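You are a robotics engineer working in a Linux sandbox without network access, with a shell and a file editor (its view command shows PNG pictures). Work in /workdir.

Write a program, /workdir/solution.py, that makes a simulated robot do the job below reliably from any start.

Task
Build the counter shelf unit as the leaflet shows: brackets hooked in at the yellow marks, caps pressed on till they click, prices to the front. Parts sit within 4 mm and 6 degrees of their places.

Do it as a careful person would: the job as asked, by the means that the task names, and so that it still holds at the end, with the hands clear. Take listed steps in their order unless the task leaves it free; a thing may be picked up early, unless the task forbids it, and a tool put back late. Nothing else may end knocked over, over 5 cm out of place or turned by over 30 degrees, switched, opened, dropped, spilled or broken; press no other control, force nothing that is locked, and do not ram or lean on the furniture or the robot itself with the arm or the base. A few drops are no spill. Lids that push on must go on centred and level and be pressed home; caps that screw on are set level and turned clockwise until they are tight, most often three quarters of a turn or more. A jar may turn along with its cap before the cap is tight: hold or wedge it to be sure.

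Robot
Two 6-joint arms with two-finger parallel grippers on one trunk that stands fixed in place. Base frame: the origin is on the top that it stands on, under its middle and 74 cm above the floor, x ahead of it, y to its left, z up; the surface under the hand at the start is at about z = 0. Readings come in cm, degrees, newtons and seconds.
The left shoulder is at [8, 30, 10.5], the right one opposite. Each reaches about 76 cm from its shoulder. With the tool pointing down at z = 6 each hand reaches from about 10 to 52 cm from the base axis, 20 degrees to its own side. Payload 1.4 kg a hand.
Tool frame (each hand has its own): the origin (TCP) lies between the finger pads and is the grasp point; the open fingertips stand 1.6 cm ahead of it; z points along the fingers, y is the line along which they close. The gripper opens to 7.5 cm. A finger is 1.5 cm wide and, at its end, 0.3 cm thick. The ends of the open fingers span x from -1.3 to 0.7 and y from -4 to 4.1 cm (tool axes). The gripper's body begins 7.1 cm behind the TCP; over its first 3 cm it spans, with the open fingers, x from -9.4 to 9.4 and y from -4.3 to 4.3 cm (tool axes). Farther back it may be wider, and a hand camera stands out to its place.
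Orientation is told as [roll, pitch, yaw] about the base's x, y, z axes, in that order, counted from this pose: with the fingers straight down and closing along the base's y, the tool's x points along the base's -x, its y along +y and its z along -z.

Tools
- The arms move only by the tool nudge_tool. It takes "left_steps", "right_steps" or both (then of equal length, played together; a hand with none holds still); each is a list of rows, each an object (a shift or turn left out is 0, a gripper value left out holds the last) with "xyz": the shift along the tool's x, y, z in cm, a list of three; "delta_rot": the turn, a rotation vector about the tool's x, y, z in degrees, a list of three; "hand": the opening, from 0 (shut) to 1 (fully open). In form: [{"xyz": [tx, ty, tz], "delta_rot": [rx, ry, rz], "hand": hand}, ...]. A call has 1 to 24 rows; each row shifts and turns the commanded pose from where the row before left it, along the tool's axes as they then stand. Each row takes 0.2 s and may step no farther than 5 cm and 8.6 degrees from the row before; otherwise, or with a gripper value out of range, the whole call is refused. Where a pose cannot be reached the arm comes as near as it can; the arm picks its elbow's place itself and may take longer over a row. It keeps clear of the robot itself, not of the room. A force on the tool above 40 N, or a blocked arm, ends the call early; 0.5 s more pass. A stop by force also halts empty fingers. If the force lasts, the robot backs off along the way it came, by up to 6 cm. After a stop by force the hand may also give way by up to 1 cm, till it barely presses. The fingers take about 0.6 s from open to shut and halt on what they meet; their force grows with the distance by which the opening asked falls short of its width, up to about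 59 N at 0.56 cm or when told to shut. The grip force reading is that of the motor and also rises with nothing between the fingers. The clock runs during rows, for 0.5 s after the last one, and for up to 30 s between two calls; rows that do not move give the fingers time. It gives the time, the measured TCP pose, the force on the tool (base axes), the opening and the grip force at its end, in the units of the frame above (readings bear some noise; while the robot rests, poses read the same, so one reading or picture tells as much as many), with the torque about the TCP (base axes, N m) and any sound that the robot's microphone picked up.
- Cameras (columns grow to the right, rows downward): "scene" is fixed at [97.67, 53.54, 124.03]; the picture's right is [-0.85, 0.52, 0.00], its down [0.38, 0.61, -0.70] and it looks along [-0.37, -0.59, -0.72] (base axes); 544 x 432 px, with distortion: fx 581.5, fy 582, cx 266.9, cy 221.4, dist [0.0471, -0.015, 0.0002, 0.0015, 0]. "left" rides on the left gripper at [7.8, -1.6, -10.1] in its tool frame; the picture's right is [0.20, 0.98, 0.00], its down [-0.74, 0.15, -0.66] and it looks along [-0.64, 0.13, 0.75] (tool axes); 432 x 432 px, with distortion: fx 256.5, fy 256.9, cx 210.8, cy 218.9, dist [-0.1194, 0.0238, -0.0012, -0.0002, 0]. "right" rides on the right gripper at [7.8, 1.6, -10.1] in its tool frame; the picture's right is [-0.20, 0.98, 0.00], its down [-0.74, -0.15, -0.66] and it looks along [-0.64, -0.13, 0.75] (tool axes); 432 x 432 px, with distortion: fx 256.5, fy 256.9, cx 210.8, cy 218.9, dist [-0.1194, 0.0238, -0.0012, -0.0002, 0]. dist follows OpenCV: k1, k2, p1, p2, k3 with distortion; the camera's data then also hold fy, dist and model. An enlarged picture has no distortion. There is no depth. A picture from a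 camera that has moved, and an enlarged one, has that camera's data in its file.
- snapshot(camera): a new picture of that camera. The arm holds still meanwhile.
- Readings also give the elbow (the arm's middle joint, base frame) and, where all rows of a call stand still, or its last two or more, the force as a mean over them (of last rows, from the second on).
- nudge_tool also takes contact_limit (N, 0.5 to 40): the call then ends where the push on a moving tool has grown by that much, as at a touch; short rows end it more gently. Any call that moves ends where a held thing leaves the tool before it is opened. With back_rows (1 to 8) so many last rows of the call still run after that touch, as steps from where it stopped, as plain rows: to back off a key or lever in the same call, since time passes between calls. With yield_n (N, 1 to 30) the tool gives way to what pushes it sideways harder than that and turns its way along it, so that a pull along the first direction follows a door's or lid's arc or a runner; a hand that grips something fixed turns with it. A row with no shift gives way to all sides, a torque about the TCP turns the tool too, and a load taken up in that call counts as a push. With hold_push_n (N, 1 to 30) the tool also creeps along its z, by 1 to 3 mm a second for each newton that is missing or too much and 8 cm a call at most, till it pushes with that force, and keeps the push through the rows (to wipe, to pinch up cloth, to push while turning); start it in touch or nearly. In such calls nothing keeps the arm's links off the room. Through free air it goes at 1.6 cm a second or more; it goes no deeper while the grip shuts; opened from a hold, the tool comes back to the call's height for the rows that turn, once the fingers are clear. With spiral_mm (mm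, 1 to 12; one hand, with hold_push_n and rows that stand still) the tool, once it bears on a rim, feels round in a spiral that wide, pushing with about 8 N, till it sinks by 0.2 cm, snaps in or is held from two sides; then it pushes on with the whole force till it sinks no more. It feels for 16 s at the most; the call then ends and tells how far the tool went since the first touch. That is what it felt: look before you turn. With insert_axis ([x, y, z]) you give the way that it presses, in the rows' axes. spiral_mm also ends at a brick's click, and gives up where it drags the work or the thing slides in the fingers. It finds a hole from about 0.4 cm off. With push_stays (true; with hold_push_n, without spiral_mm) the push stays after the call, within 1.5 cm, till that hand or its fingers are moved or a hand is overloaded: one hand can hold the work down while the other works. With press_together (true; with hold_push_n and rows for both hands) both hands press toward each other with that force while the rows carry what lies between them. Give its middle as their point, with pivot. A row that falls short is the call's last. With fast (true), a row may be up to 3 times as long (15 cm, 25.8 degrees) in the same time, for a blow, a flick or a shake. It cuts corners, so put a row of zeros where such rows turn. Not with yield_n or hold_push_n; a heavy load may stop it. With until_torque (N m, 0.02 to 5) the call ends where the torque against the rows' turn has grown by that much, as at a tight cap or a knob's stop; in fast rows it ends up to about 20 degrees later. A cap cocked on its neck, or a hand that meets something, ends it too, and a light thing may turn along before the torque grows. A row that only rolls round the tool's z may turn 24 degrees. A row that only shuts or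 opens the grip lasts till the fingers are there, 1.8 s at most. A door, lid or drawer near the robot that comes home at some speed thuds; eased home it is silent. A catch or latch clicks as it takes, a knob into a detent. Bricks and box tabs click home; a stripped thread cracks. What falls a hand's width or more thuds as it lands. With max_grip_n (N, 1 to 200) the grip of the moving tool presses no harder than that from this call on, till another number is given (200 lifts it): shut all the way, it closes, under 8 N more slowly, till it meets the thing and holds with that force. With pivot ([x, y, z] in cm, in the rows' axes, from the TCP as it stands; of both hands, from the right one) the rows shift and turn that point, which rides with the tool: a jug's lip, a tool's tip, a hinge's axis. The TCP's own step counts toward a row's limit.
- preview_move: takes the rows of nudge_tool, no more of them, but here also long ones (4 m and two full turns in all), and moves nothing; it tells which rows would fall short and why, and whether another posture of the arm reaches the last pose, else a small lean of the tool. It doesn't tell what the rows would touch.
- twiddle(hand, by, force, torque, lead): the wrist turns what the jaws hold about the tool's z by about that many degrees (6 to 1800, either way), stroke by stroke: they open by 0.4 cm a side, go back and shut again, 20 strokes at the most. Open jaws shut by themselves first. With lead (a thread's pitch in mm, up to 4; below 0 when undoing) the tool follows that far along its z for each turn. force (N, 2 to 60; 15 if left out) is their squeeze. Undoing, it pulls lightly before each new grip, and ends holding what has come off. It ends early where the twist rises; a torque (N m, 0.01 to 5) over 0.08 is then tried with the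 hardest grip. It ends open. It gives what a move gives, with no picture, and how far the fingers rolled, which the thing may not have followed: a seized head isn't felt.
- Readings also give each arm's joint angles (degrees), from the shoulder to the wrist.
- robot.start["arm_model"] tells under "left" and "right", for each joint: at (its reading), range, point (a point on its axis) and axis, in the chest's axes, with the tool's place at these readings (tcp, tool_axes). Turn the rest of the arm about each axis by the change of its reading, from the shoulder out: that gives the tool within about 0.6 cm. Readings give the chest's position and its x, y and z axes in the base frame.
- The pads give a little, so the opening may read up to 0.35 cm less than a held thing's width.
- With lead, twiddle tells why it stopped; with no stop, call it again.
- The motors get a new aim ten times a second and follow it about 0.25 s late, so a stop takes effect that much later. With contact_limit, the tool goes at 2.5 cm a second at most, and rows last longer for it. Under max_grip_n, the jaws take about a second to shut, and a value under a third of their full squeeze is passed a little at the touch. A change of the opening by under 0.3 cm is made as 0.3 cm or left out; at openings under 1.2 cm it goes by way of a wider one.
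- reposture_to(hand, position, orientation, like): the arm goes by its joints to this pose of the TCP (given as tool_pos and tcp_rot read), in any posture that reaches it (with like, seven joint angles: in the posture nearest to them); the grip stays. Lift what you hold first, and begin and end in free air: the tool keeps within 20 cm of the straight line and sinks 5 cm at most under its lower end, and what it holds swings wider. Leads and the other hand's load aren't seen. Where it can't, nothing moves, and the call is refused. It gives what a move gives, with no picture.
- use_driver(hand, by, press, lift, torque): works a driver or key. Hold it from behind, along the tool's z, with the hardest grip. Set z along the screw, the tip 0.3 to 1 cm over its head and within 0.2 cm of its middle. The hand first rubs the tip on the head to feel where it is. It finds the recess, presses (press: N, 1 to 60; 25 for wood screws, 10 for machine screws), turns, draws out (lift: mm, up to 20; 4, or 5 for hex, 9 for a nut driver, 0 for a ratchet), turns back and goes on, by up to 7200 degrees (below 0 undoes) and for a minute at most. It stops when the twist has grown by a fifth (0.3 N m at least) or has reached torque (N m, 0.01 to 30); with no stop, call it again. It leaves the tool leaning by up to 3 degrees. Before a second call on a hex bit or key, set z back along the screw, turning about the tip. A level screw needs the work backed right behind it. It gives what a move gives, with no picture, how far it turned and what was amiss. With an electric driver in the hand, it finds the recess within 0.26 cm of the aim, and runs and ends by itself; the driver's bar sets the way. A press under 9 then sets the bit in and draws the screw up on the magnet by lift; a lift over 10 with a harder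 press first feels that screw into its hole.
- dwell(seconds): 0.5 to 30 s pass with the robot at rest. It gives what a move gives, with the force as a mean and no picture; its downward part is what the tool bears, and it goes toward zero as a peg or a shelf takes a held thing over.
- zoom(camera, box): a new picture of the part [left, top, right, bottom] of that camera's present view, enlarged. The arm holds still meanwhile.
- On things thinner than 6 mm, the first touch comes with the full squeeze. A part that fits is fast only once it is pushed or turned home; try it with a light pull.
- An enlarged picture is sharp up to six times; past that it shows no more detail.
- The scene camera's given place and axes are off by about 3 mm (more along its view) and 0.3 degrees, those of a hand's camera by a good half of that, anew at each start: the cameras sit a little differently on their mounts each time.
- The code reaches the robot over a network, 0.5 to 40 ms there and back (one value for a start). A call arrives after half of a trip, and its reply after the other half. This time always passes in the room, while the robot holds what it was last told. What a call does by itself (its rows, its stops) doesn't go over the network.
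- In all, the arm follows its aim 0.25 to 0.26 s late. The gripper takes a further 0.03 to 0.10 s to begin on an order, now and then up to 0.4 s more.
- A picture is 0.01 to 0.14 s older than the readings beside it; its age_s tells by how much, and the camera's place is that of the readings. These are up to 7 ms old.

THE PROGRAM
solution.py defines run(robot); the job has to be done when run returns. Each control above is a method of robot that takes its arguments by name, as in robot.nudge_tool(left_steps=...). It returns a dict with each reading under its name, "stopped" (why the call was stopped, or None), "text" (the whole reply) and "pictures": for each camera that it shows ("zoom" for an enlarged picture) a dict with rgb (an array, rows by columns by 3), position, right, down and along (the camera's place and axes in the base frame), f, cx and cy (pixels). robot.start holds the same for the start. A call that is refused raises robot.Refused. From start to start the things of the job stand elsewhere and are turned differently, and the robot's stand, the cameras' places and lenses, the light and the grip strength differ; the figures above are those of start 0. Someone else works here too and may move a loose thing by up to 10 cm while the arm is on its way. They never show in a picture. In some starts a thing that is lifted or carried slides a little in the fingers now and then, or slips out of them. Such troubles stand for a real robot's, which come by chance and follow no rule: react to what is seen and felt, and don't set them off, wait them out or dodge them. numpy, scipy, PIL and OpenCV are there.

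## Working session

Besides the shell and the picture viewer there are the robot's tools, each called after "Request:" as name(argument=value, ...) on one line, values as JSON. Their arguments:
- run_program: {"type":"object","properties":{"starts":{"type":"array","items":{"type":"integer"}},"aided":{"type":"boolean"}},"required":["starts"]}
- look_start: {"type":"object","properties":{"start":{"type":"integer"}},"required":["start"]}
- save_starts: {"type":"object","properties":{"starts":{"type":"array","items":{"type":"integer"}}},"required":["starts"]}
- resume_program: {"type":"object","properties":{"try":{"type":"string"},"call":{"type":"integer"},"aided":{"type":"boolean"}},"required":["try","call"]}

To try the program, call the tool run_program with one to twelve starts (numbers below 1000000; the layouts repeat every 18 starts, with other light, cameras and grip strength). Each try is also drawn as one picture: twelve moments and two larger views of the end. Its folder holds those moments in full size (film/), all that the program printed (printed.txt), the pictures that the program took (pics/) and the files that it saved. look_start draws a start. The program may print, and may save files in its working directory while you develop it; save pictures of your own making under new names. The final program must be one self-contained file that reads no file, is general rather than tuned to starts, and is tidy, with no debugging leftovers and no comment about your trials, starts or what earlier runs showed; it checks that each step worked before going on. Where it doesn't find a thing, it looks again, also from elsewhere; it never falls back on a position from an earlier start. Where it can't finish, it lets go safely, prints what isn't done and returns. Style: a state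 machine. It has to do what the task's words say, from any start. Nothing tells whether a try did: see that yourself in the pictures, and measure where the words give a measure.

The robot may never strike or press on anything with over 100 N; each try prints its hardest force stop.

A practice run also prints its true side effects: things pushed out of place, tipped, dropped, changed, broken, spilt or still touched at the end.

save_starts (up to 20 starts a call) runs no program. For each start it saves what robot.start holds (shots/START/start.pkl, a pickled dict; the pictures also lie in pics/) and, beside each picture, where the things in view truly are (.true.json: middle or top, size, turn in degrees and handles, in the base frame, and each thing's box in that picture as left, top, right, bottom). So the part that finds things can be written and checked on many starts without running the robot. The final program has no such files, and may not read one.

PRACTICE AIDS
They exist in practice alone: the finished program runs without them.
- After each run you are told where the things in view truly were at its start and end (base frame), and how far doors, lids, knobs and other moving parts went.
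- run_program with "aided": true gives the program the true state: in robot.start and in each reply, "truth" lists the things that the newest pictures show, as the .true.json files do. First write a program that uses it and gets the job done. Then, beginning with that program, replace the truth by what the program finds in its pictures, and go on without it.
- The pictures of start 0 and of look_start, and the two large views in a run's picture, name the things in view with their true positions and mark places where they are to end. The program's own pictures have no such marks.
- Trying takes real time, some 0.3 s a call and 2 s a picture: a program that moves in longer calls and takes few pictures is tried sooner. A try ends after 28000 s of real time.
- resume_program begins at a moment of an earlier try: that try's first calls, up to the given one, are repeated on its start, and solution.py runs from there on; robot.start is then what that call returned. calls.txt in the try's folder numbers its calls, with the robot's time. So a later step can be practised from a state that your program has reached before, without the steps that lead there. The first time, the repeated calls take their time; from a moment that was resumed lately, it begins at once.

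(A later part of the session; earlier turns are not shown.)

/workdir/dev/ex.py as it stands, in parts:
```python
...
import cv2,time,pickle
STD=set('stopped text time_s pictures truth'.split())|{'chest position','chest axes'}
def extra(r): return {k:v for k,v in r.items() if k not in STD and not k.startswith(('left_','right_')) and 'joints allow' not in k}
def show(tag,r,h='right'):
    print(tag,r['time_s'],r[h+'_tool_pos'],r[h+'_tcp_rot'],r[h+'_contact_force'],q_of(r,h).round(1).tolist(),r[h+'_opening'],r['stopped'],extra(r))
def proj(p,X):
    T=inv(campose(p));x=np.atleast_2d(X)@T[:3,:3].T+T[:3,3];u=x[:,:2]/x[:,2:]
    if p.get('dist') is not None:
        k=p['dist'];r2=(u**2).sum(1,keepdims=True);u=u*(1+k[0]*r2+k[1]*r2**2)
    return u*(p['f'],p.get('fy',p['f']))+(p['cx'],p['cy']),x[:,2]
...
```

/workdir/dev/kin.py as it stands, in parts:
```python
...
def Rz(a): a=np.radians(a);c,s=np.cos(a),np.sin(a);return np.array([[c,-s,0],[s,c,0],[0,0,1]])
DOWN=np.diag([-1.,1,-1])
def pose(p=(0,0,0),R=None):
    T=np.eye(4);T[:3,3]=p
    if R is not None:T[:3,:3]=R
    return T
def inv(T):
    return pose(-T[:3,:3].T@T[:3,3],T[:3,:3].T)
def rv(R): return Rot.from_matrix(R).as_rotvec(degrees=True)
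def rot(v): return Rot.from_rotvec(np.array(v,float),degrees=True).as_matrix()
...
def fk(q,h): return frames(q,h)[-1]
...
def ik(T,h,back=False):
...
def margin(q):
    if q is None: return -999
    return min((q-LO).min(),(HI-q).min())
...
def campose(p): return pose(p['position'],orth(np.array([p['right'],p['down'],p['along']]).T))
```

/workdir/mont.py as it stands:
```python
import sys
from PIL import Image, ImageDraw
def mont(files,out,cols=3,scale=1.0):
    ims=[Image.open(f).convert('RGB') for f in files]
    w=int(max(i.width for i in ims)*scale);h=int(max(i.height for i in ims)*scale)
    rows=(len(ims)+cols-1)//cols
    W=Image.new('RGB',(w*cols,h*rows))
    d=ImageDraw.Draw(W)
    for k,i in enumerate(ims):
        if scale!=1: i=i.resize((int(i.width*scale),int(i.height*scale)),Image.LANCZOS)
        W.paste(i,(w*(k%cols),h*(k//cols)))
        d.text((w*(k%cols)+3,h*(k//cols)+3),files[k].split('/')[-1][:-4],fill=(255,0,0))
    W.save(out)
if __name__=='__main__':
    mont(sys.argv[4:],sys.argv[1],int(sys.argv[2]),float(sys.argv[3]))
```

View /workdir/tmp/a.png

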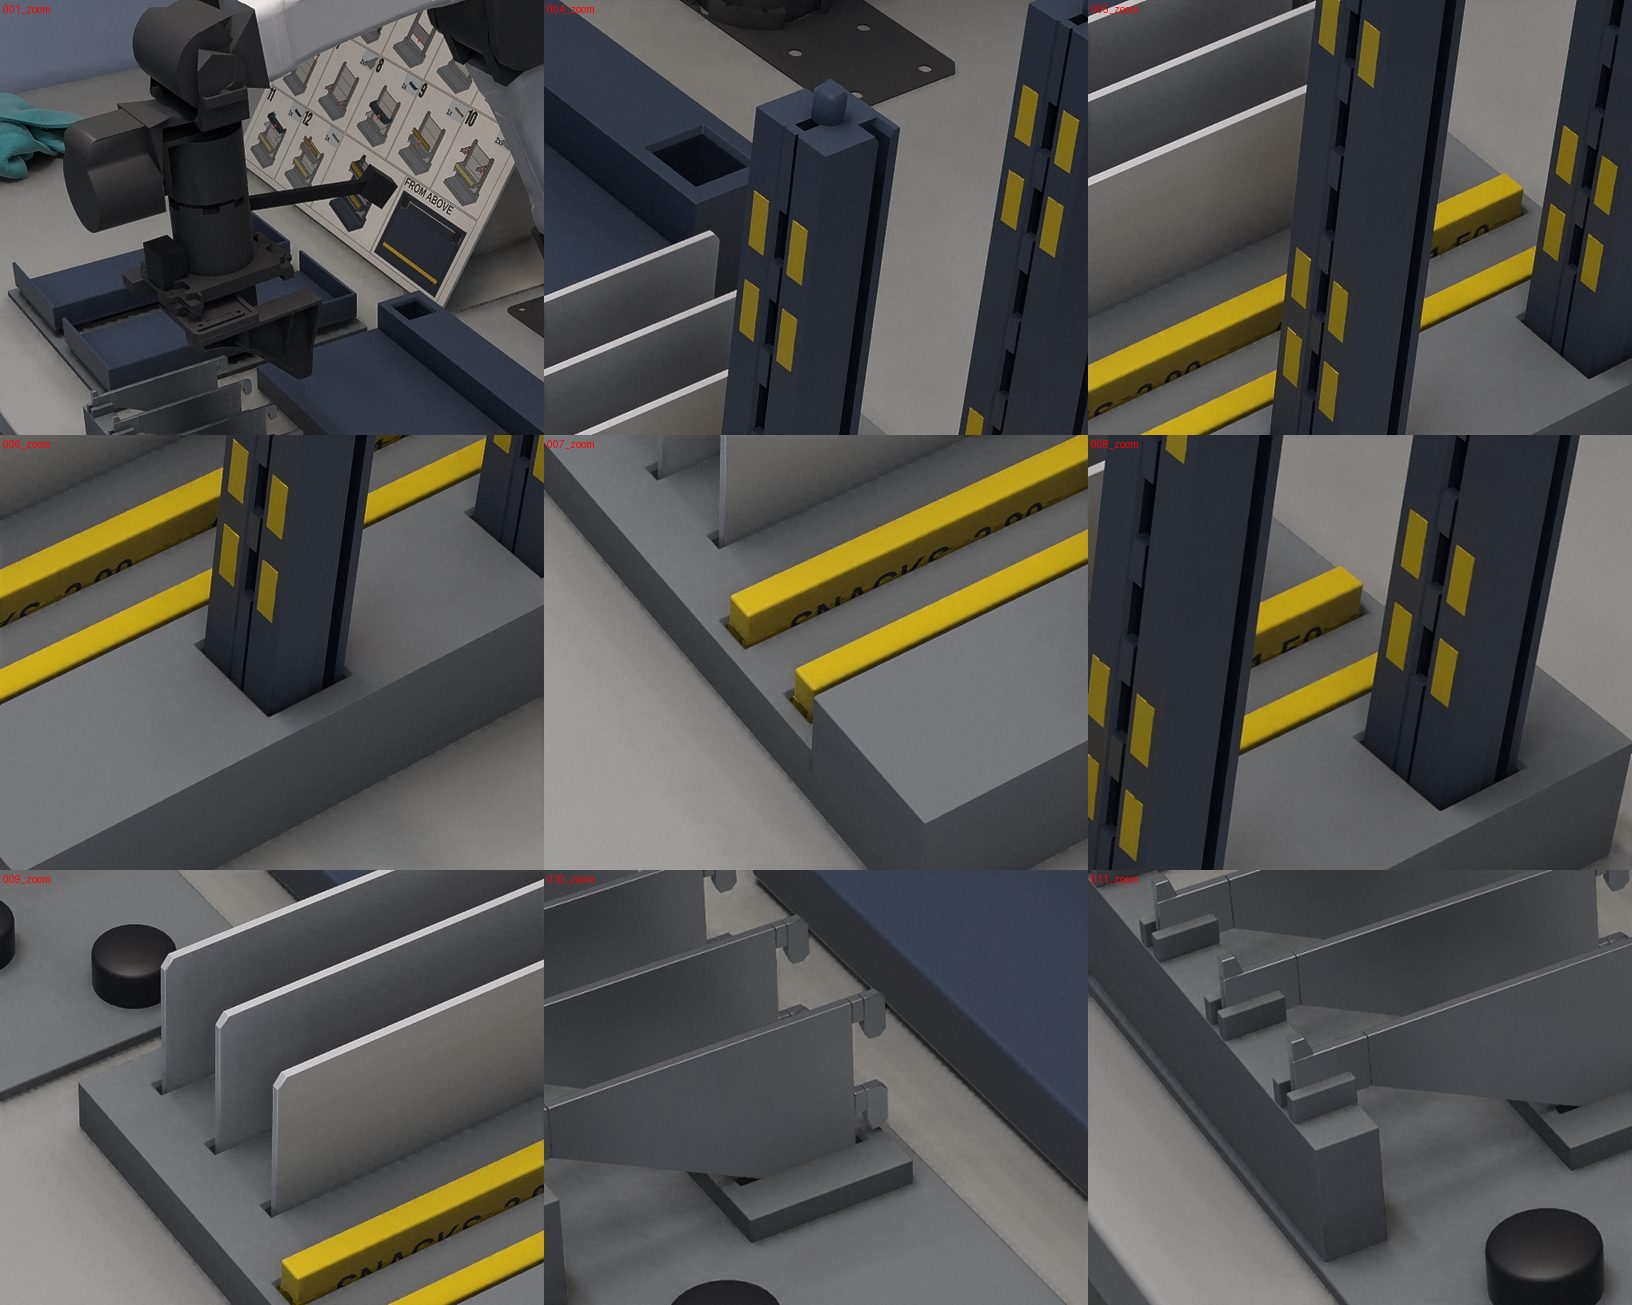

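View /workdir/tmp/b.png

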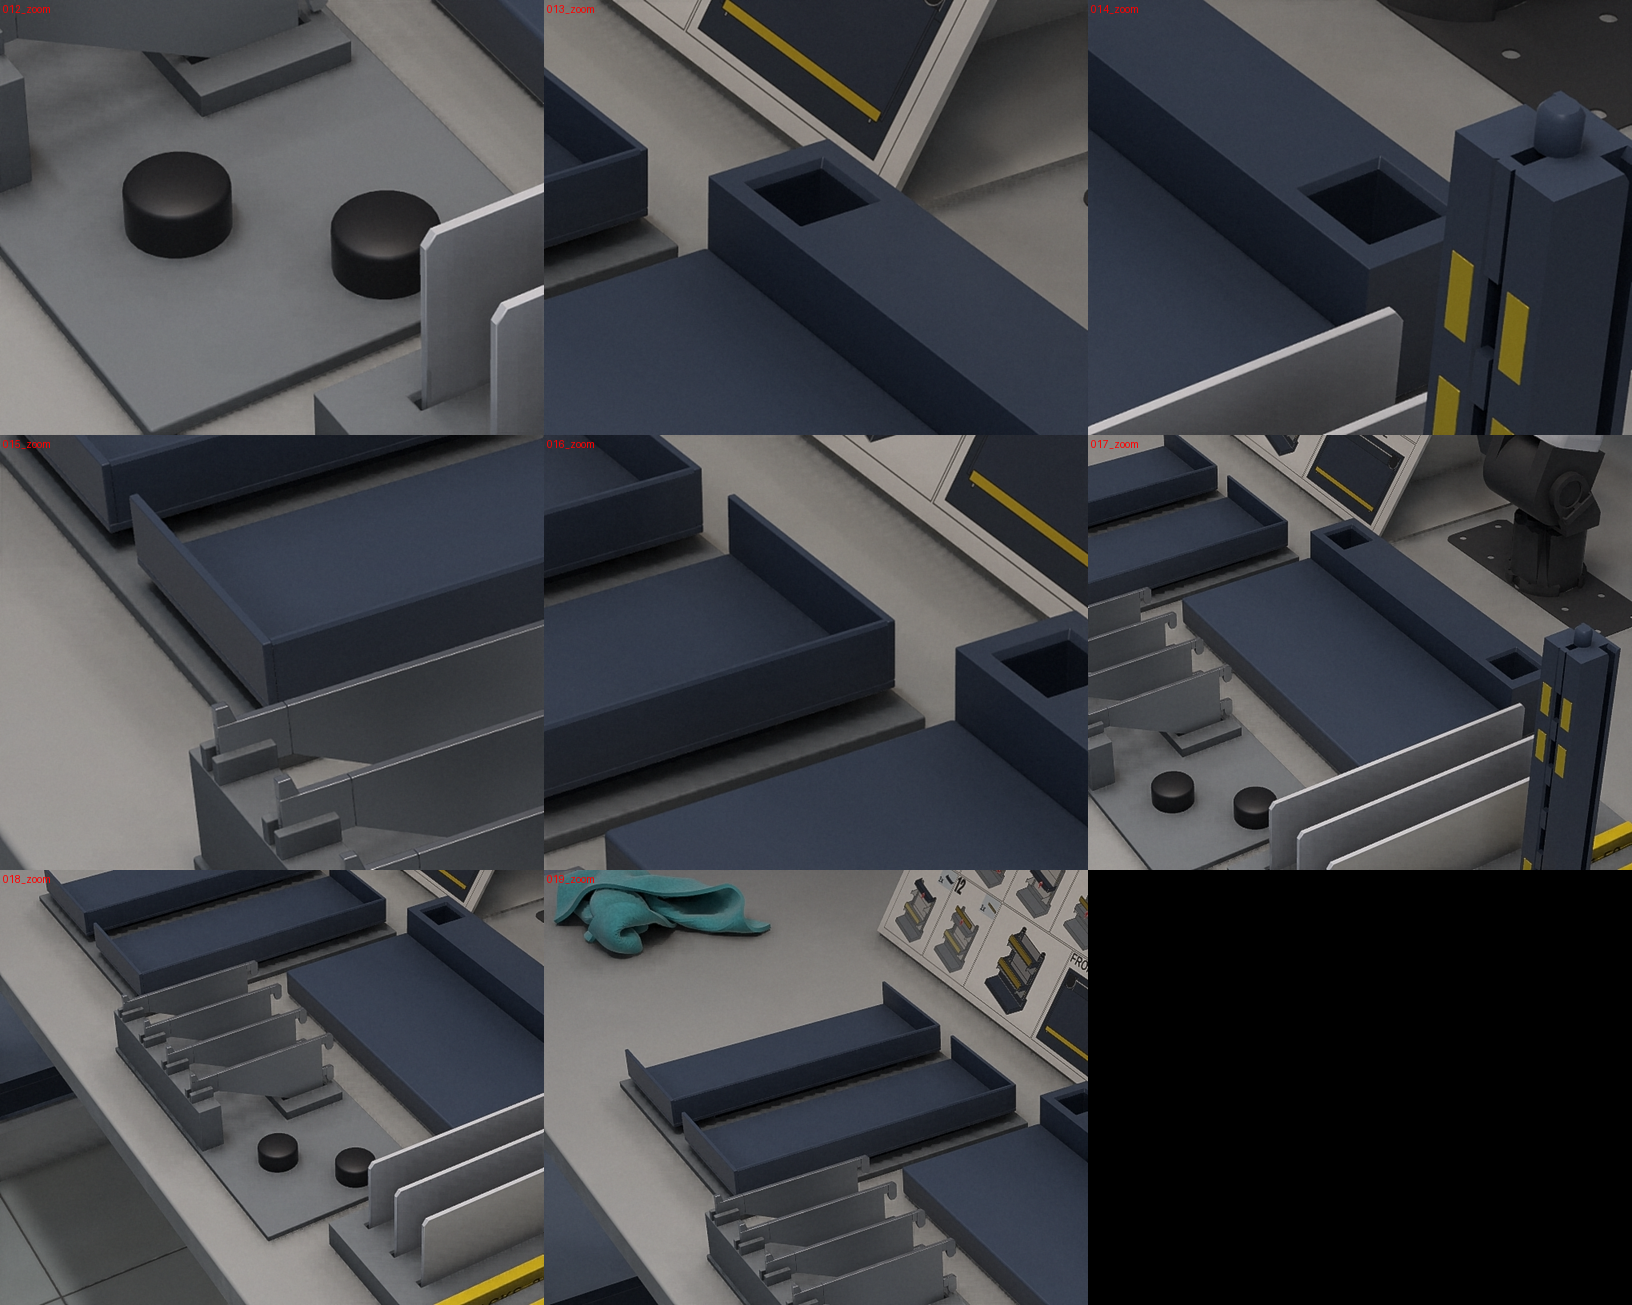

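View /workdir/tmp/c.png

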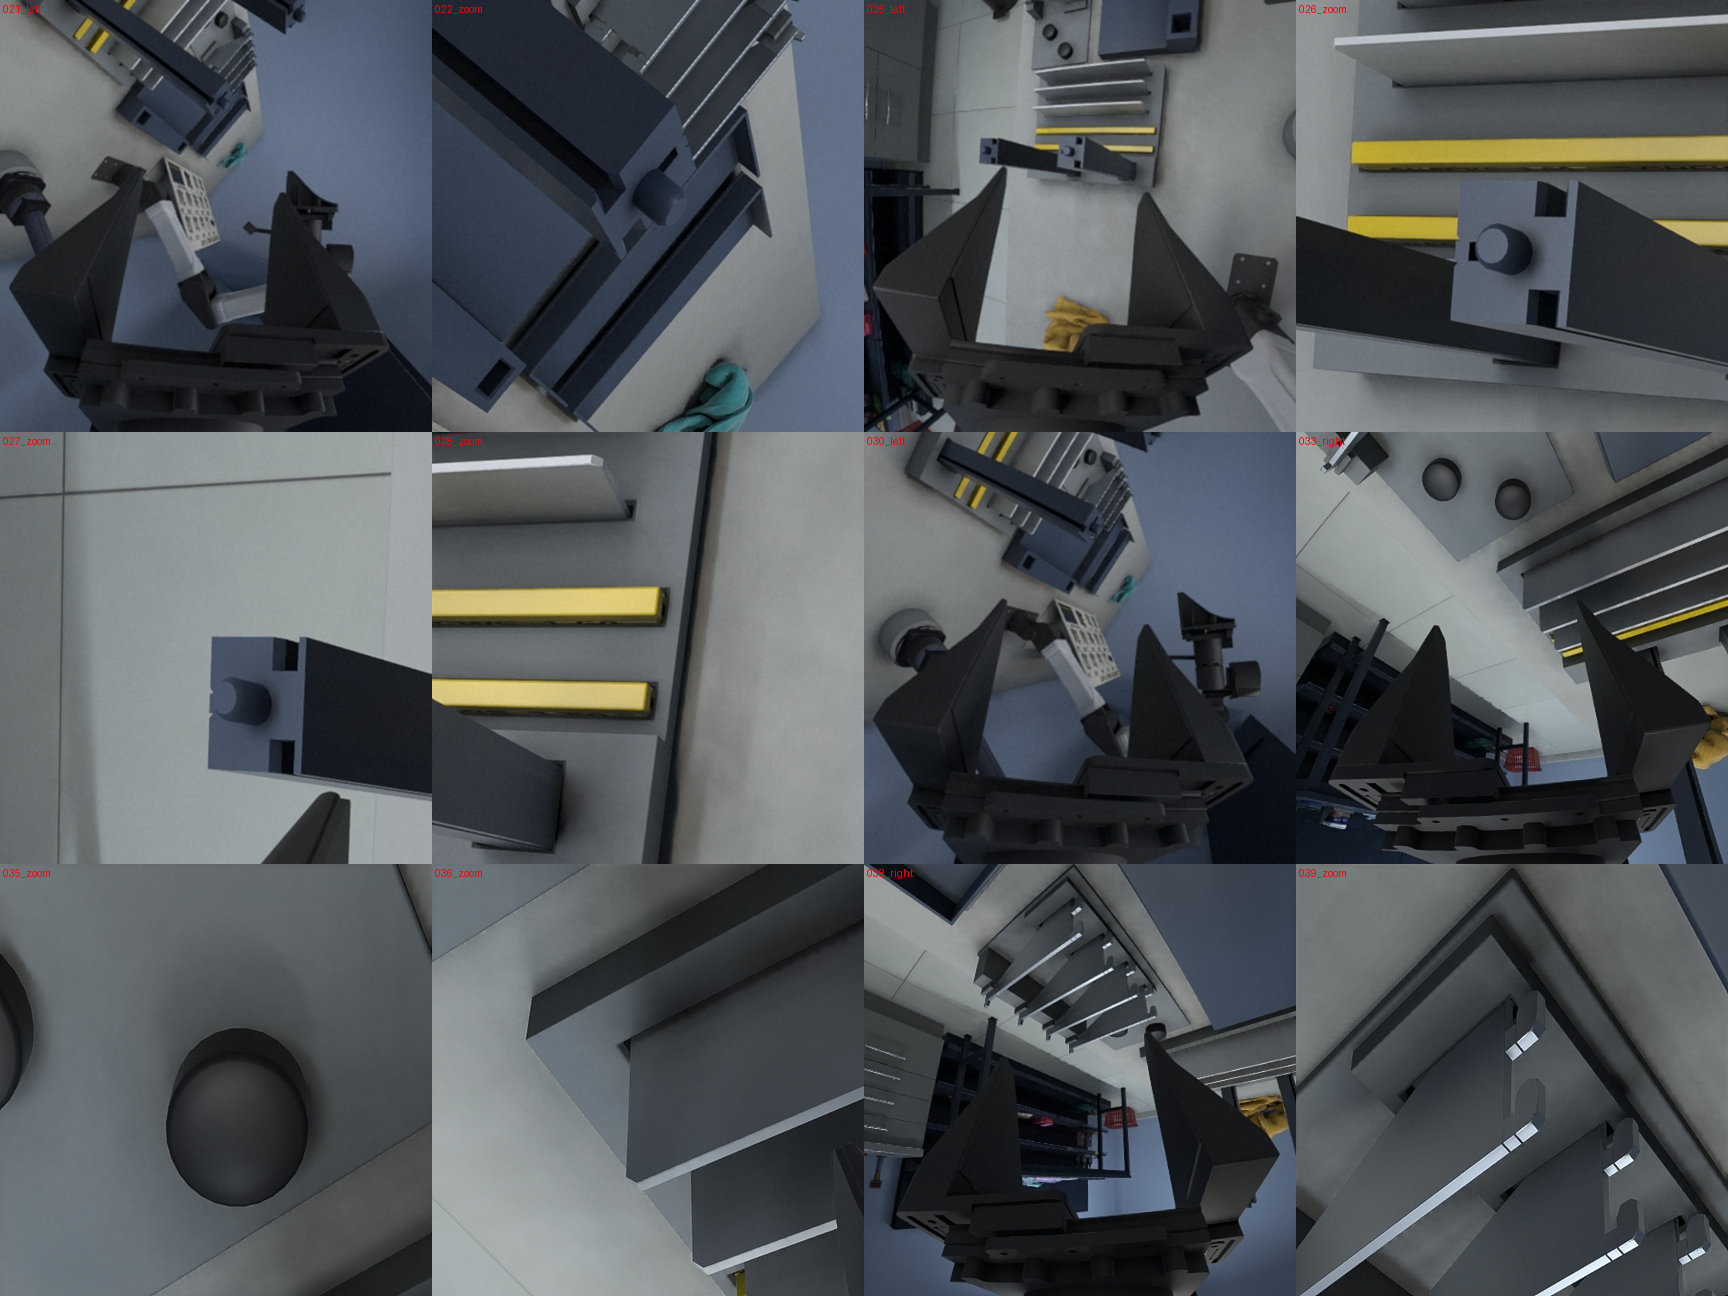

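View /workdir/tmp/d.png

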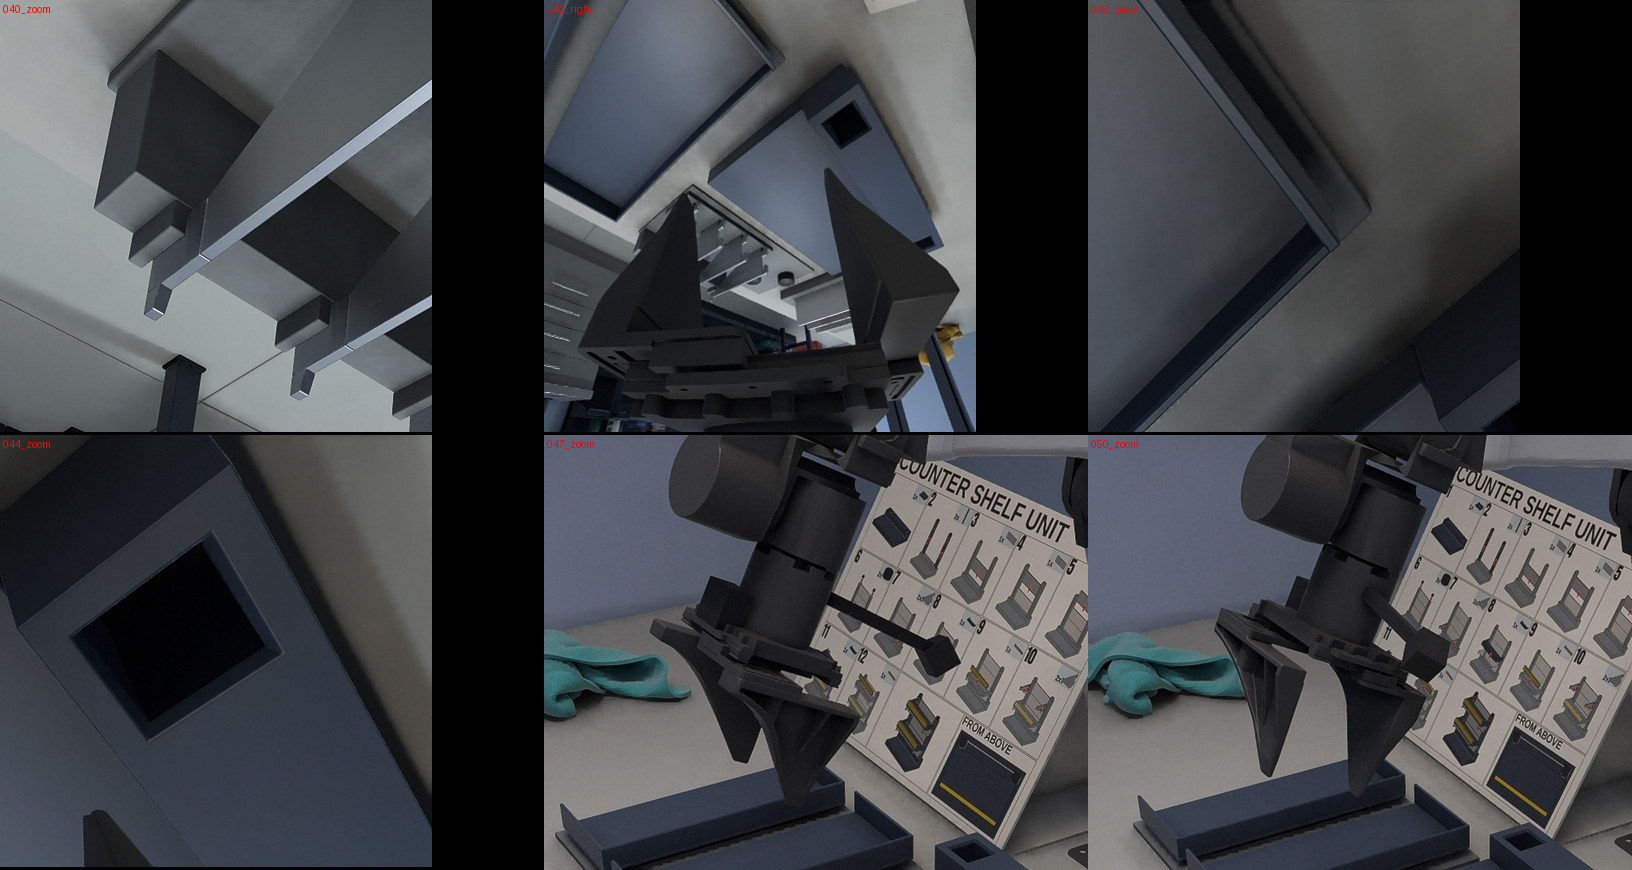

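```bash
cd /workdir; cat > dev/meas.py <<'E'
from ex import *
import json,glob
from PIL import Image
from scipy.optimize import least_squares
np.set_printoptions(precision=2,suppress=True,linewidth=160)
def load(run,n):
    f=glob.glob(f'/workdir/runs/{run}*/pics/{n:03d}_*.png')[0] if isinstance(n,int) else glob.glob(f'/workdir/runs/{run}*/pics/{n}.png')[0]
    p=json.load(open(f[:-3]+'json'));p['rgb']=np.array(Image.open(f).convert('RGB'));return p
def setpose(p,T):
    p=dict(p);p['position']=T[:3,3];p['right'],p['down'],p['along']=T[:3,:3].T;return p
def back(p,u,ax,v):
    T=campose(p);d=T[:3,:3]@[(u[0]-p['cx'])/p['f'],(u[1]-p['cy'])/p.get('fy',p['f']),1]
    return T[:3,3]+d*(v-T[ax,3])/d[ax]
def rect(p,o,a,b,ra,rb,s=60,gamma=0.6,step=0.5):
    A=np.arange(ra[0],ra[1],1/s);B=np.arange(rb[1],rb[0],-1/s)
    X=np.array(o)+A[None,:,None]*np.array(a)+B[:,None,None]*np.array(b)
    u,_=proj(p,X.reshape(-1,3));u=u.reshape(len(B),len(A),2).astype(np.float32)
    im=cv2.remap(p['rgb'],u[...,0],u[...,1],cv2.INTER_CUBIC);im=(255*(im/255.)**gamma).astype(np.uint8)
    for v in np.arange(np.ceil(ra[0]/step)*step,ra[1],step):
        for w in np.arange(np.ceil(rb[0]/step)*step,rb[1],step):
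            x,y=int(round((v-ra[0])*s)),int(round((rb[1]-w)*s));k=3 if v%1==0 and w%1==0 else 1
            cv2.line(im,(x-k,y),(x+k,y),(255,0,0));cv2.line(im,(x,y-k),(x,y+k),(255,0,0))
    for v in np.arange(np.ceil(ra[0]),ra[1]): cv2.putText(im,'%d'%v,(int((v-ra[0])*s)-4,12),0,0.4,(0,255,0))
    for w in np.arange(np.ceil(rb[0]),rb[1]): cv2.putText(im,'%d'%w,(0,int((rb[1]-w)*s)+4),0,0.4,(0,255,0))
    return im
def tile(rows,out):
    R=[]
    for r in rows:
        h=max(i.shape[0] for i in r);R.append(np.hstack([np.pad(i,((0,h-i.shape[0]),(0,4),(0,0))) for i in r]))
    w=max(i.shape[1] for i in R);Image.fromarray(np.vstack([np.pad(i,((0,4),(0,w-i.shape[1]),(0,0))) for i in R])).save('/workdir/tmp/'+out+'.png')
E
cat > dev/t.py <<'E'
from meas import *
P={n:load('005',n) for n in range(4,20)}
print({k:v for k,v in P[4].items() if k!='rgb'})
C=[(13,(282,139),(19.3,-40,5.1)),(7,(206,179),(48.3,1.5,3.0)),(8,(275,149),(24.7,1.5,3.0)),(12,(178,185),(47.9,-20,2.1)),(12,(386,225),(43.9,-15.5,2.1)),(15,(270,211),(48.1,-44.2,3.9)),(16,(351,187),(23.3,-44.2,3.9))]
T0=campose(P[4])
def f(x):
    T=T0@pose(x[3:],rot(x[:3]));return np.r_[np.concatenate([proj(setpose(P[n],T),np.array(X))[0][0]-u for n,u,X in C]),x[:3]/0.3,x[3:]/0.3]
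s=least_squares(f,np.zeros(6));print(s.x,s.fun)
T=T0@pose(s.x[3:],rot(s.x[:3]));np.save('T2.npy',T)
P={n:setpose(p,T) for n,p in P.items()}
for tag,n,u,ax,v in [('ridge ff',13,(165,177),2,5.1),('sock',13,(202,185),2,5.1),('sock',13,(280,157),2,5.1),('sock',13,(335,199),2,5.1),('sock',13,(257,227),2,5.1),('sock',14,(210,185),2,5.1),('sock',14,(290,157),2,5.1),('sock',14,(280,245),2,5.1),('ridge',14,(281,267),2,5.1),
 ('plate',13,(165,250),1,-40),('uptop',4,(283,156),1,9.6),('uptop',4,(356,130),1,9.6),('uptop',4,(212,106),1,6.8),('upbot',6,(270,281),1,9.6),('panel bot',9,(272,343),1,-2.15),('rail bot',7,(204,208),1,1.5)]:
    print(tag,back(P[n],u,ax,v))
for tag,n,u,ax,v in [('rack hi',7,(380,388),2,4.4),('rack hi',7,(272,258),2,4.4),('rack hi',8,(543,308),2,4.4),('racklo',9,(79,213),2,2.0),('racklo',7,(267,319),2,2.0),('rack0',9,(79,256),2,0),('tray',12,(149,427),2,0.4),('tray0',12,(149,433),2,0),('tray0',18,(116,181),2,0),('stray',16,(380,293),2,0),('stray',19,(76,215),2,0),('bar',11,(238,391),2,0.4),('bar',11,(298,371),2,0.4),('blk',10,(208,372),2,0.4),('blk',10,(369,312),2,0.4)]:
    print(tag,back(P[n],u,ax,v))
X,Y,Z=np.eye(3)
tile([[rect(P[10],(45.9,-25.45,0),X,Z,(-7,2),(0,7),70),rect(P[11],(45.9,-25.45,0),X,Z,(-2,7),(0,7),70)],
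 [rect(P[4],(39.8,8.2,0.4),Y,Z,(-2,2),(17,27.5),70),rect(P[5],(39.8,8.2,0.4),Y,Z,(-2,2),(9,19.5),70),rect(P[6],(39.8,8.2,0.4),Y,Z,(-2,2),(3,12),70),rect(P[4],(38.5,8.2,26.4),X,Y,(-2,2),(-2,2),100),rect(P[9],(36.5,-2.15,0.4),X,Z,(8,11),(5,8),100)]],'a')
E
cd dev; python3 t.py
```

```text
{'position': [85.5, 55.15, 69.91], 'right': [-0.8486, 0.529, 0.0], 'down': [0.2863, 0.4593, -0.8409], 'along': [-0.4448, -0.7136, -0.5412], 'f': 2914.5, 'cx': -275.5, 'cy': 57.1, 'age_s': 0.075}
[-0.11 -0.08  0.12  0.14 -0.42 -0.64] [ 1.26  0.88 -0.03  3.93 -1.    0.3   1.05 -3.71  1.34 -4.35 -3.47  2.98  0.94  0.24 -0.38 -0.26  0.41  0.48 -1.39 -2.13]
ridge ff [ 23.71 -40.02   5.1 ]
sock [ 23.01 -38.99   5.1 ]
sock [ 20.   -39.15   5.1 ]
sock [ 20.02 -36.09   5.1 ]
sock [ 22.99 -35.96   5.1 ]
sock [ 22.83 -17.23   5.1 ]
sock [ 20.08 -17.13   5.1 ]
sock [ 23.   -13.95   5.1 ]
ridge [ 23.63 -13.14   5.1 ]
plate [ 23.7  -40.     2.47]
uptop [39.69  9.6  26.61]
uptop [37.12  9.6  26.5 ]
uptop [39.77  6.8  26.64]
upbot [39.7  9.6  3.7]
panel bot [46.89 -2.15  2.03]
rail bot [48.35  1.5   2.05]
rack hi [49.24 10.83  4.4 ]
rack hi [49.08  5.79  4.4 ]
rack hi [24.37 10.92  4.4 ]
racklo [ 49.02 -10.61   2.  ]
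racklo [49.11  5.7   2.  ]
rack0 [ 49.02 -10.7    0.  ]
tray [ 52.44 -13.41   0.4 ]
tray0 [ 52.36 -13.6    0.  ]
tray0 [ 52.43 -40.31   0.  ]
stray [ 22.57 -43.67   0.  ]
stray [ 48.58 -68.32   0.  ]
bar [ 52.22 -24.17   0.4 ]
bar [ 50.53 -24.08   0.4 ]
blk [ 44.97 -24.13   0.4 ]
blk [ 39.99 -24.11   0.4 ]
```

View /workdir/tmp/a.png

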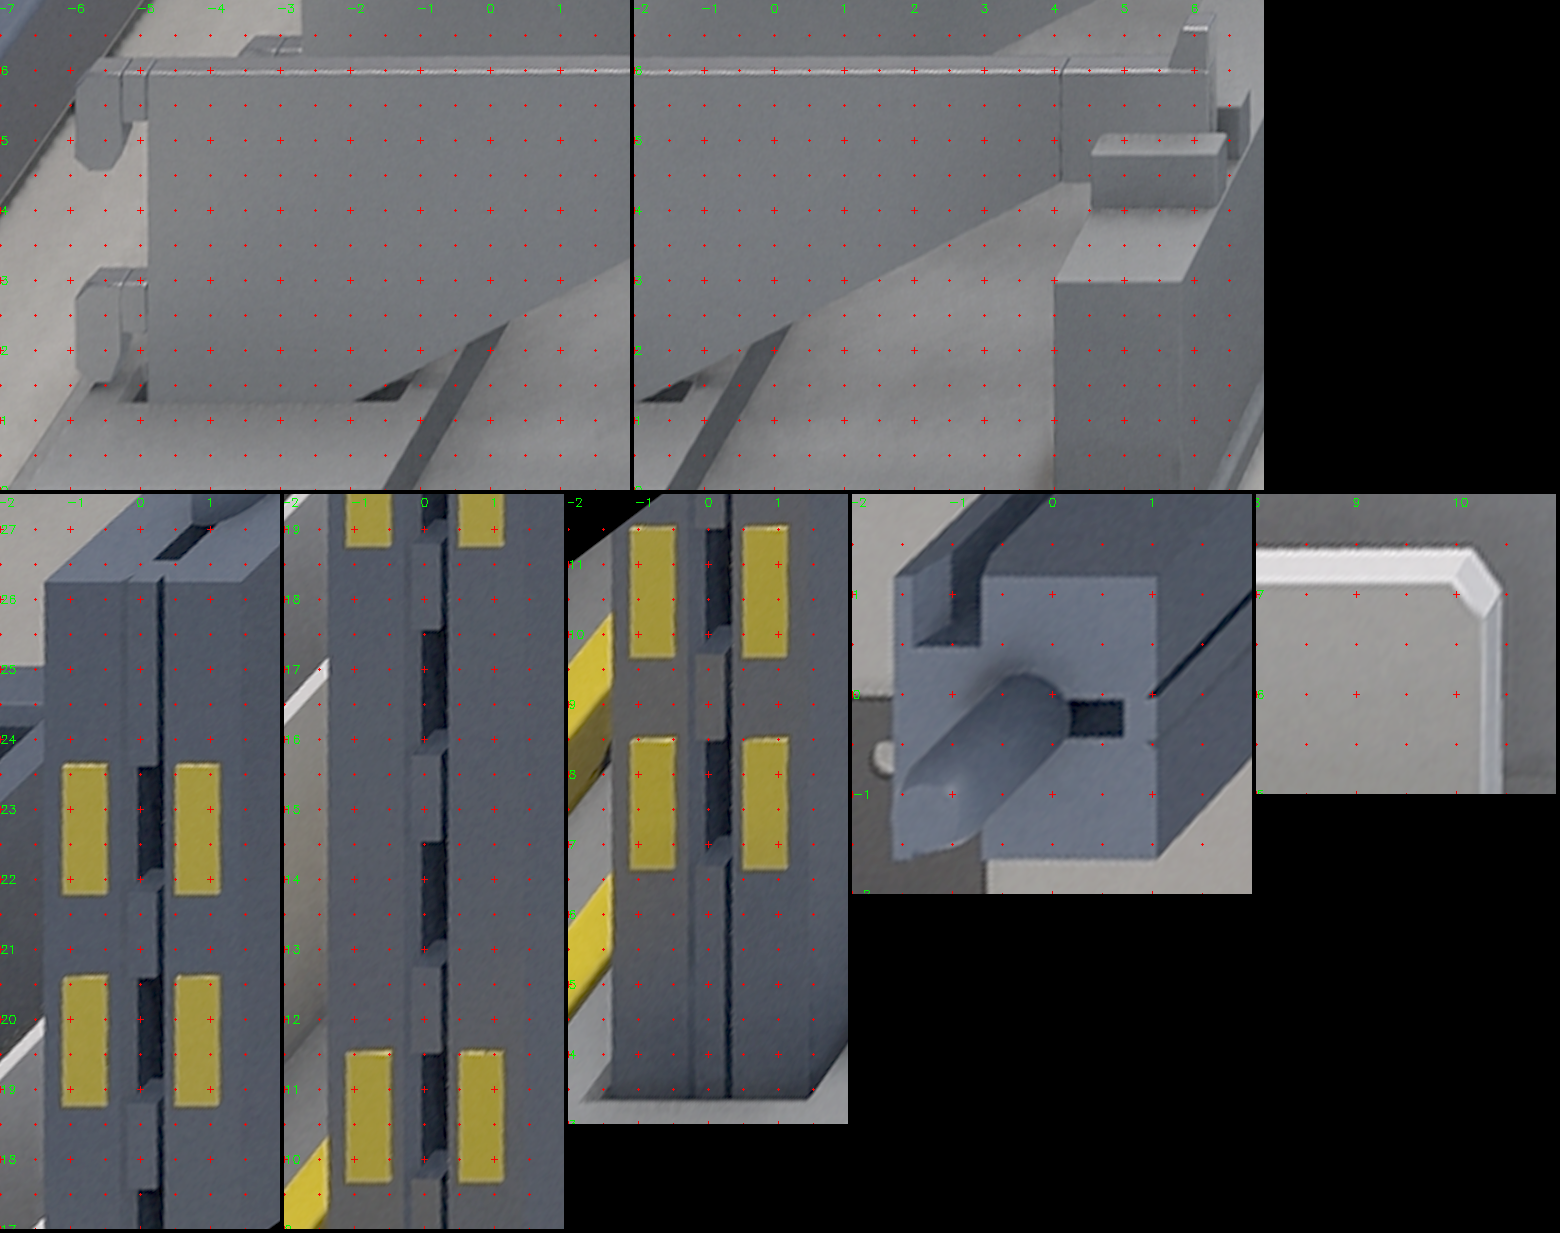

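```bash
cd /workdir; cat >> dev/ex.py <<'E'
class A:
    def __init__(s,robot,h): s.robot=robot;s.h=h;s.cmd=None;s.r=robot.start
    def rep(s,q):
        q=np.array(q,float)
        if q.shape==(4,4): q=ik(q,s.h)
        s.r=rep(s.robot,s.h,q);s.cmd=fk(q,s.h)
    def go(s,T,step=2.0,ang=6,hold=0,tag='go',**kw):
        D=inv(s.cmd)@T;w=rv(D[:3,:3]);n=int(max(np.linalg.norm(D[:3,3])/step,np.linalg.norm(w)/ang))+1
        Ts=[pose(D[:3,3]*k/n,rot(w*k/n)) for k in range(n+1)]
        rows=[]
        for a,b in zip(Ts,Ts[1:]):
            d=inv(a)@b;rows.append({'xyz':d[:3,3].tolist(),'delta_rot':rv(d[:3,:3]).tolist()})
        rows+=[{}]*hold
        for k in range(0,len(rows),24): s.r=s.robot.nudge_tool(**{s.h+'_steps':rows[k:k+24]},**kw)
        s.cmd=T;show('%s %s m%.0f'%(tag,T[:3,3].round(1),margin(ik(T,s.h))),s.r,s.h);return s.r
    def grip(s,v,**kw):
        s.r=s.robot.nudge_tool(**{s.h+'_steps':[{'hand':v}]},**kw);show('grip',s.r,s.h);print(s.r[s.h+'_grasp_force'])
E
cat > solution.py <<'E'
import sys,os,time
sys.path.insert(0,'/workdir/dev')
from ex import *
def run(robot):
    a=A(robot,'right')
    R=Rz(-90)@DOWN
    a.rep(pose((26.5,-36.5,12),R))
    robot.snapshot(camera='right')
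    a.go(pose((26.5,-36.5,5.0),R))
    robot.snapshot(camera='right')
    a.grip(0)
    robot.snapshot(camera='right')
    a.go(pose((26.5,-36.5,15.5),R),hold=2)
    r=robot.dwell(seconds=1);print(r['right_mean force'],r['right_ft_torque'])
    robot.snapshot(camera='right');robot.zoom(camera='scene',box=[200,130,400,300])
    a.go(pose((28,-42,15.5),DOWN),hold=2)
    r=robot.dwell(seconds=1);print(r['right_mean force'],r['right_ft_torque'])
    robot.snapshot(camera='right');robot.zoom(camera='scene',box=[200,130,400,300])
    a.go(pose((28,-42,5.0),DOWN),step=1)
    a.grip(1)
    a.go(pose((28,-42,12),DOWN))
    a.go(pose((38,-30,12),DOWN))
    a.go(pose((38,-20,12),DOWN))
    a.go(pose((38,-30,12),DOWN))
    a.go(pose((39.8,-30,14.8),DOWN))
    r=a.go(pose((39.8,-20,14.8),DOWN));print(r['text'])
    a.go(pose((39.8,-30,14.8),DOWN))
E
```

```text
(no output)
```

Request:
run_program(starts=[0], aided=true)

```text
start 0: the program ran to its end; ended at 28 s after 23 calls; force stops 0; side effects: kids tee is still touched; picture: runs/006_start0/film.png
truly, at the start (base frame, cm): shelf unit base middle [32.8, -36.5, 2.6], turned 90.0 degrees; slotted upright middle [43.5, -1.8, 13.9], turned 90.0 degrees; slotted upright middle [33.5, -1.8, 13.9], turned 90.0 degrees; back panel middle [41.5, -18.9, 3.9], turned 180.0 degrees; back panel middle [41.5, -15.6, 3.9], turned 180.0 degrees; back panel middle [41.5, -12.3, 3.9], turned 180.0 degrees; shelf bracket middle [50.9, -48.2, 3.5], turned 90.0 degrees; shelf bracket middle [50.9, -44.0, 3.5], turned 90.0 degrees; small shelf middle [41.5, -71.7, 2.3], turned 180.0 degrees; price rail middle [41.5, -9.0, 1.7], turned -180.0 degrees; shelf bracket middle [50.9, -39.8, 3.5], turned 90.0 degrees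; shelf bracket middle [50.9, -35.6, 3.5], turned 90.0 degrees; small shelf middle [41.5, -59.3, 2.3], turned -180.0 degrees; price rail middle [41.5, -5.8, 1.7], turned -180.0 degrees; post cap middle [52.5, -31.6, 1.3], turned 1.0 degrees; post cap middle [47.6, -26.4, 1.3], turned -16.0 degrees
truly, at the end (base frame, cm): shelf unit base middle [28.9, -38.3, 2.6], turned 178.0 degrees; slotted upright middle [43.5, -1.8, 13.9], turned 90.0 degrees; slotted upright middle [33.5, -1.8, 13.9], turned 90.0 degrees; back panel middle [41.5, -18.9, 3.9], turned 180.0 degrees; back panel middle [41.5, -15.6, 3.9], turned 180.0 degrees; back panel middle [41.5, -12.3, 3.9], turned 180.0 degrees; shelf bracket middle [51.3, -47.1, 3.5], turned 86.0 degrees; shelf bracket middle [51.7, -42.8, 3.5], turned 84.0 degrees; small shelf middle [41.5, -71.7, 2.3], turned 180.0 degrees; price rail middle [41.5, -9.0, 1.7], turned -180.0 degrees; shelf bracket middle [51.9, -38.6, 3.5], turned 84.0 degrees; shelf bracket middle [52.1, -34.6, 3.5], turned 86.0 degrees; small shelf middle [41.5, -59.3, 2.3], turned -180.0 degrees; price rail middle [41.5, -5.8, 1.7], turned -180.0 degrees; post cap middle [53.9, -30.7, 1.3], turned -3.0 degrees; post cap middle [49.4, -25.1, 1.3], turned -20.0 degrees
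] [-27.8, -6.7, 127.1, 59.0, 0.2, 61.7] 7.49 None {}
grip 3.6 [26.51, -36.48, 5.42] [0.2, -0.4, -89.5] [3.4, -0.6, 2.6] [-27.8, -6.6, 127.1, 59.2, 0.2, 61.8] 4.52 None {}
58.8
go [ 26.5 -36.5  15.5] m5 5.8 [24.49, -37.36, 12.15] [-9.3, -1.9, -90.3] [-0.6, 0.6, -26.4] [-27.9, -5.0, 110.5, 81.9, 6.0, 62.9] 4.48 None {}
[-0.93, 0.68, -25.81] [0.03, 1.19, 0.03]
go [ 28.  -42.   15.5] m6 11.2 [28.86, -43.61, 12.03] [-2.6, 1.7, -0.9] [-2.3, 0.8, -25.5] [-25.0, 7.6, 97.9, 75.0, 3.1, -24.1] 4.48 None {}
[-1.38, 0.56, -25.86] [-1.21, 0.01, -0.03]
go [ 28. -42.   5.] m30 16.0 [29.11, -44.01, 5.49] [-2.8, -1.9, -0.6] [2.3, -9.3, 5.0] [-26.1, 7.6, 112.4, 57.1, 1.7, -25.5] 4.52 None {}
grip 16.9 [28.43, -42.68, 4.87] [-0.8, -0.4, 0.3] [0.3, -1.1, -0.1] [-25.0, 7.3, 114.3, 57.6, 0.6, -25.2] 7.49 None {}
0.1
go [ 28. -42.  12.] m14 18.2 [27.7, -42.27, 11.49] [-0.1, 1.0, 0.0] [-0.1, -0.3, -1.2] [-24.9, 4.4, 102.5, 74.0, 0.5, -24.9] 7.49 None {}
go [ 38. -30.  12.] m10 20.3 [37.97, -30.37, 12.19] [-0.2, -0.5, 0.0] [-1.6, 0.7, -0.6] [-0.5, 19.8, 81.8, 77.8, 0.2, -0.5] 7.49 None {}
go [ 38. -20.  12.] m9 22.0 [37.97, -20.13, 12.24] [0.1, -0.5, 0.0] [-1.5, -0.4, -0.9] [15.2, 23.0, 77.4, 79.1, 0.0, 15.2] 7.49 None {}
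go [ 38. -30.  12.] m10 23.7 [38.18, -29.97, 11.78] [-0.2, 0.8, -0.3] [1.5, 0.2, 0.0] [0.1, 21.5, 80.6, 78.6, 0.2, 0.4] 7.49 None {}
go [ 39.8 -30.   14.8] m1 24.6 [39.54, -30.08, 14.84] [-0.2, -0.4, -0.3] [-2.2, 0.3, -0.9] [-0.1, 24.5, 69.2, 85.9, 0.2, 0.2] 7.49 None {}
go [ 39.8 -20.   14.8] m-0 26.4 [39.73, -20.31, 14.9] [0.1, -0.5, 0.0] [-1.6, -1.1, -0.9] [14.3, 28.1, 63.8, 87.6, 0.0, 14.3] 7.49 None {}
time_s: 26.4
left_tool_pos: [39.77, 29.44, 11.36]
left_tcp_rot: [-0.5, 0.7, 0.1]
left_contact_force: [-0.5, -0.2, -0.1]
left_ft_torque: [-0.02, -0.01, 0.02]
left_opening: 7.49
left_grasp_force: 0.2
left_joint angles: [0.6, 25.2, 0.0, 76.4, 79.0, 89.4, 0.7]
left_elbow: [19.28, 29.9, 34.39]
right_tool_pos: [39.73, -20.31, 14.9]
right_tcp_rot: [0.1, -0.5, 0.0]
right_contact_force: [-1.6, -1.1, -0.9]
right_ft_torque: [-0.01, -0.01, 0.0]
right_opening: 7.49
right_grasp_force: 0.0
right_joint angles: [14.3, 28.1, 0.0, 63.8, 87.6, 90.0, 14.3]
right_elbow: [20.0, -26.4, 33.8]
right joints allow a turn about the tool's z of: [100.0, 0.0]
chest position: [0.02, -0.01, 10.5]
chest axes: [[1.0, 0.0, 0.0], [0.0, 1.0, 0.0], [0.0, 0.0, 1.0]]
go [ 39.8 -30.   14.8] m1 28.1 [40.05, -29.9, 14.63] [-0.2, 0.7, -0.3] [-0.4, 0.5, -0.3] [0.2, 26.8, 66.5, 87.3, 0.2, 0.5] 7.49 None {}
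```

```bash
cd /workdir; R=$(ls -d runs/* | tail -1); head -22 $R/printed.txt; python3 mont.py tmp/a.png 3 0.8 $(ls $R/pics/*.png | tail -n +4)
```

```text
rep [-28.   -8.7 113.8  75.   -0.   62. ] 1.2 [26.6, -36.5, 11.95] [-0.4, 0.1, -89.4] [0.1, 0.0, 0.1] [-27.7, -8.0, 113.3, 75.1, 0.1, 61.7] 7.49 None {}
go [ 26.5 -36.5   5. ] m30 2.5 [26.58, -36.54, 5.43] [0.4, -0.4, -89.5] [1.2, 0.6, 0.1] [-27.8, -6.7, 127.1, 59.0, 0.2, 61.7] 7.49 None {}
grip 3.6 [26.51, -36.48, 5.42] [0.2, -0.4, -89.5] [3.4, -0.6, 2.6] [-27.8, -6.6, 127.1, 59.2, 0.2, 61.8] 4.52 None {}
58.8
go [ 26.5 -36.5  15.5] m5 5.8 [24.49, -37.36, 12.15] [-9.3, -1.9, -90.3] [-0.6, 0.6, -26.4] [-27.9, -5.0, 110.5, 81.9, 6.0, 62.9] 4.48 None {}
[-0.93, 0.68, -25.81] [0.03, 1.19, 0.03]
go [ 28.  -42.   15.5] m6 11.2 [28.86, -43.61, 12.03] [-2.6, 1.7, -0.9] [-2.3, 0.8, -25.5] [-25.0, 7.6, 97.9, 75.0, 3.1, -24.1] 4.48 None {}
[-1.38, 0.56, -25.86] [-1.21, 0.01, -0.03]
go [ 28. -42.   5.] m30 16.0 [29.11, -44.01, 5.49] [-2.8, -1.9, -0.6] [2.3, -9.3, 5.0] [-26.1, 7.6, 112.4, 57.1, 1.7, -25.5] 4.52 None {}
grip 16.9 [28.43, -42.68, 4.87] [-0.8, -0.4, 0.3] [0.3, -1.1, -0.1] [-25.0, 7.3, 114.3, 57.6, 0.6, -25.2] 7.49 None {}
0.1
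go [ 28. -42.  12.] m14 18.2 [27.7, -42.27, 11.49] [-0.1, 1.0, 0.0] [-0.1, -0.3, -1.2] [-24.9, 4.4, 102.5, 74.0, 0.5, -24.9] 7.49 None {}
go [ 38. -30.  12.] m10 20.3 [37.97, -30.37, 12.19] [-0.2, -0.5, 0.0] [-1.6, 0.7, -0.6] [-0.5, 19.8, 81.8, 77.8, 0.2, -0.5] 7.49 None {}
go [ 38. -20.  12.] m9 22.0 [37.97, -20.13, 12.24] [0.1, -0.5, 0.0] [-1.5, -0.4, -0.9] [15.2, 23.0, 77.4, 79.1, 0.0, 15.2] 7.49 None {}
go [ 38. -30.  12.] m10 23.7 [38.18, -29.97, 11.78] [-0.2, 0.8, -0.3] [1.5, 0.2, 0.0] [0.1, 21.5, 80.6, 78.6, 0.2, 0.4] 7.49 None {}
go [ 39.8 -30.   14.8] m1 24.6 [39.54, -30.08, 14.84] [-0.2, -0.4, -0.3] [-2.2, 0.3, -0.9] [-0.1, 24.5, 69.2, 85.9, 0.2, 0.2] 7.49 None {}
go [ 39.8 -20.   14.8] m-0 26.4 [39.73, -20.31, 14.9] [0.1, -0.5, 0.0] [-1.6, -1.1, -0.9] [14.3, 28.1, 63.8, 87.6, 0.0, 14.3] 7.49 None {}
time_s: 26.4
left_tool_pos: [39.77, 29.44, 11.36]
left_tcp_rot: [-0.5, 0.7, 0.1]
left_contact_force: [-0.5, -0.2, -0.1]
left_ft_torque: [-0.02, -0.01, 0.02]
```

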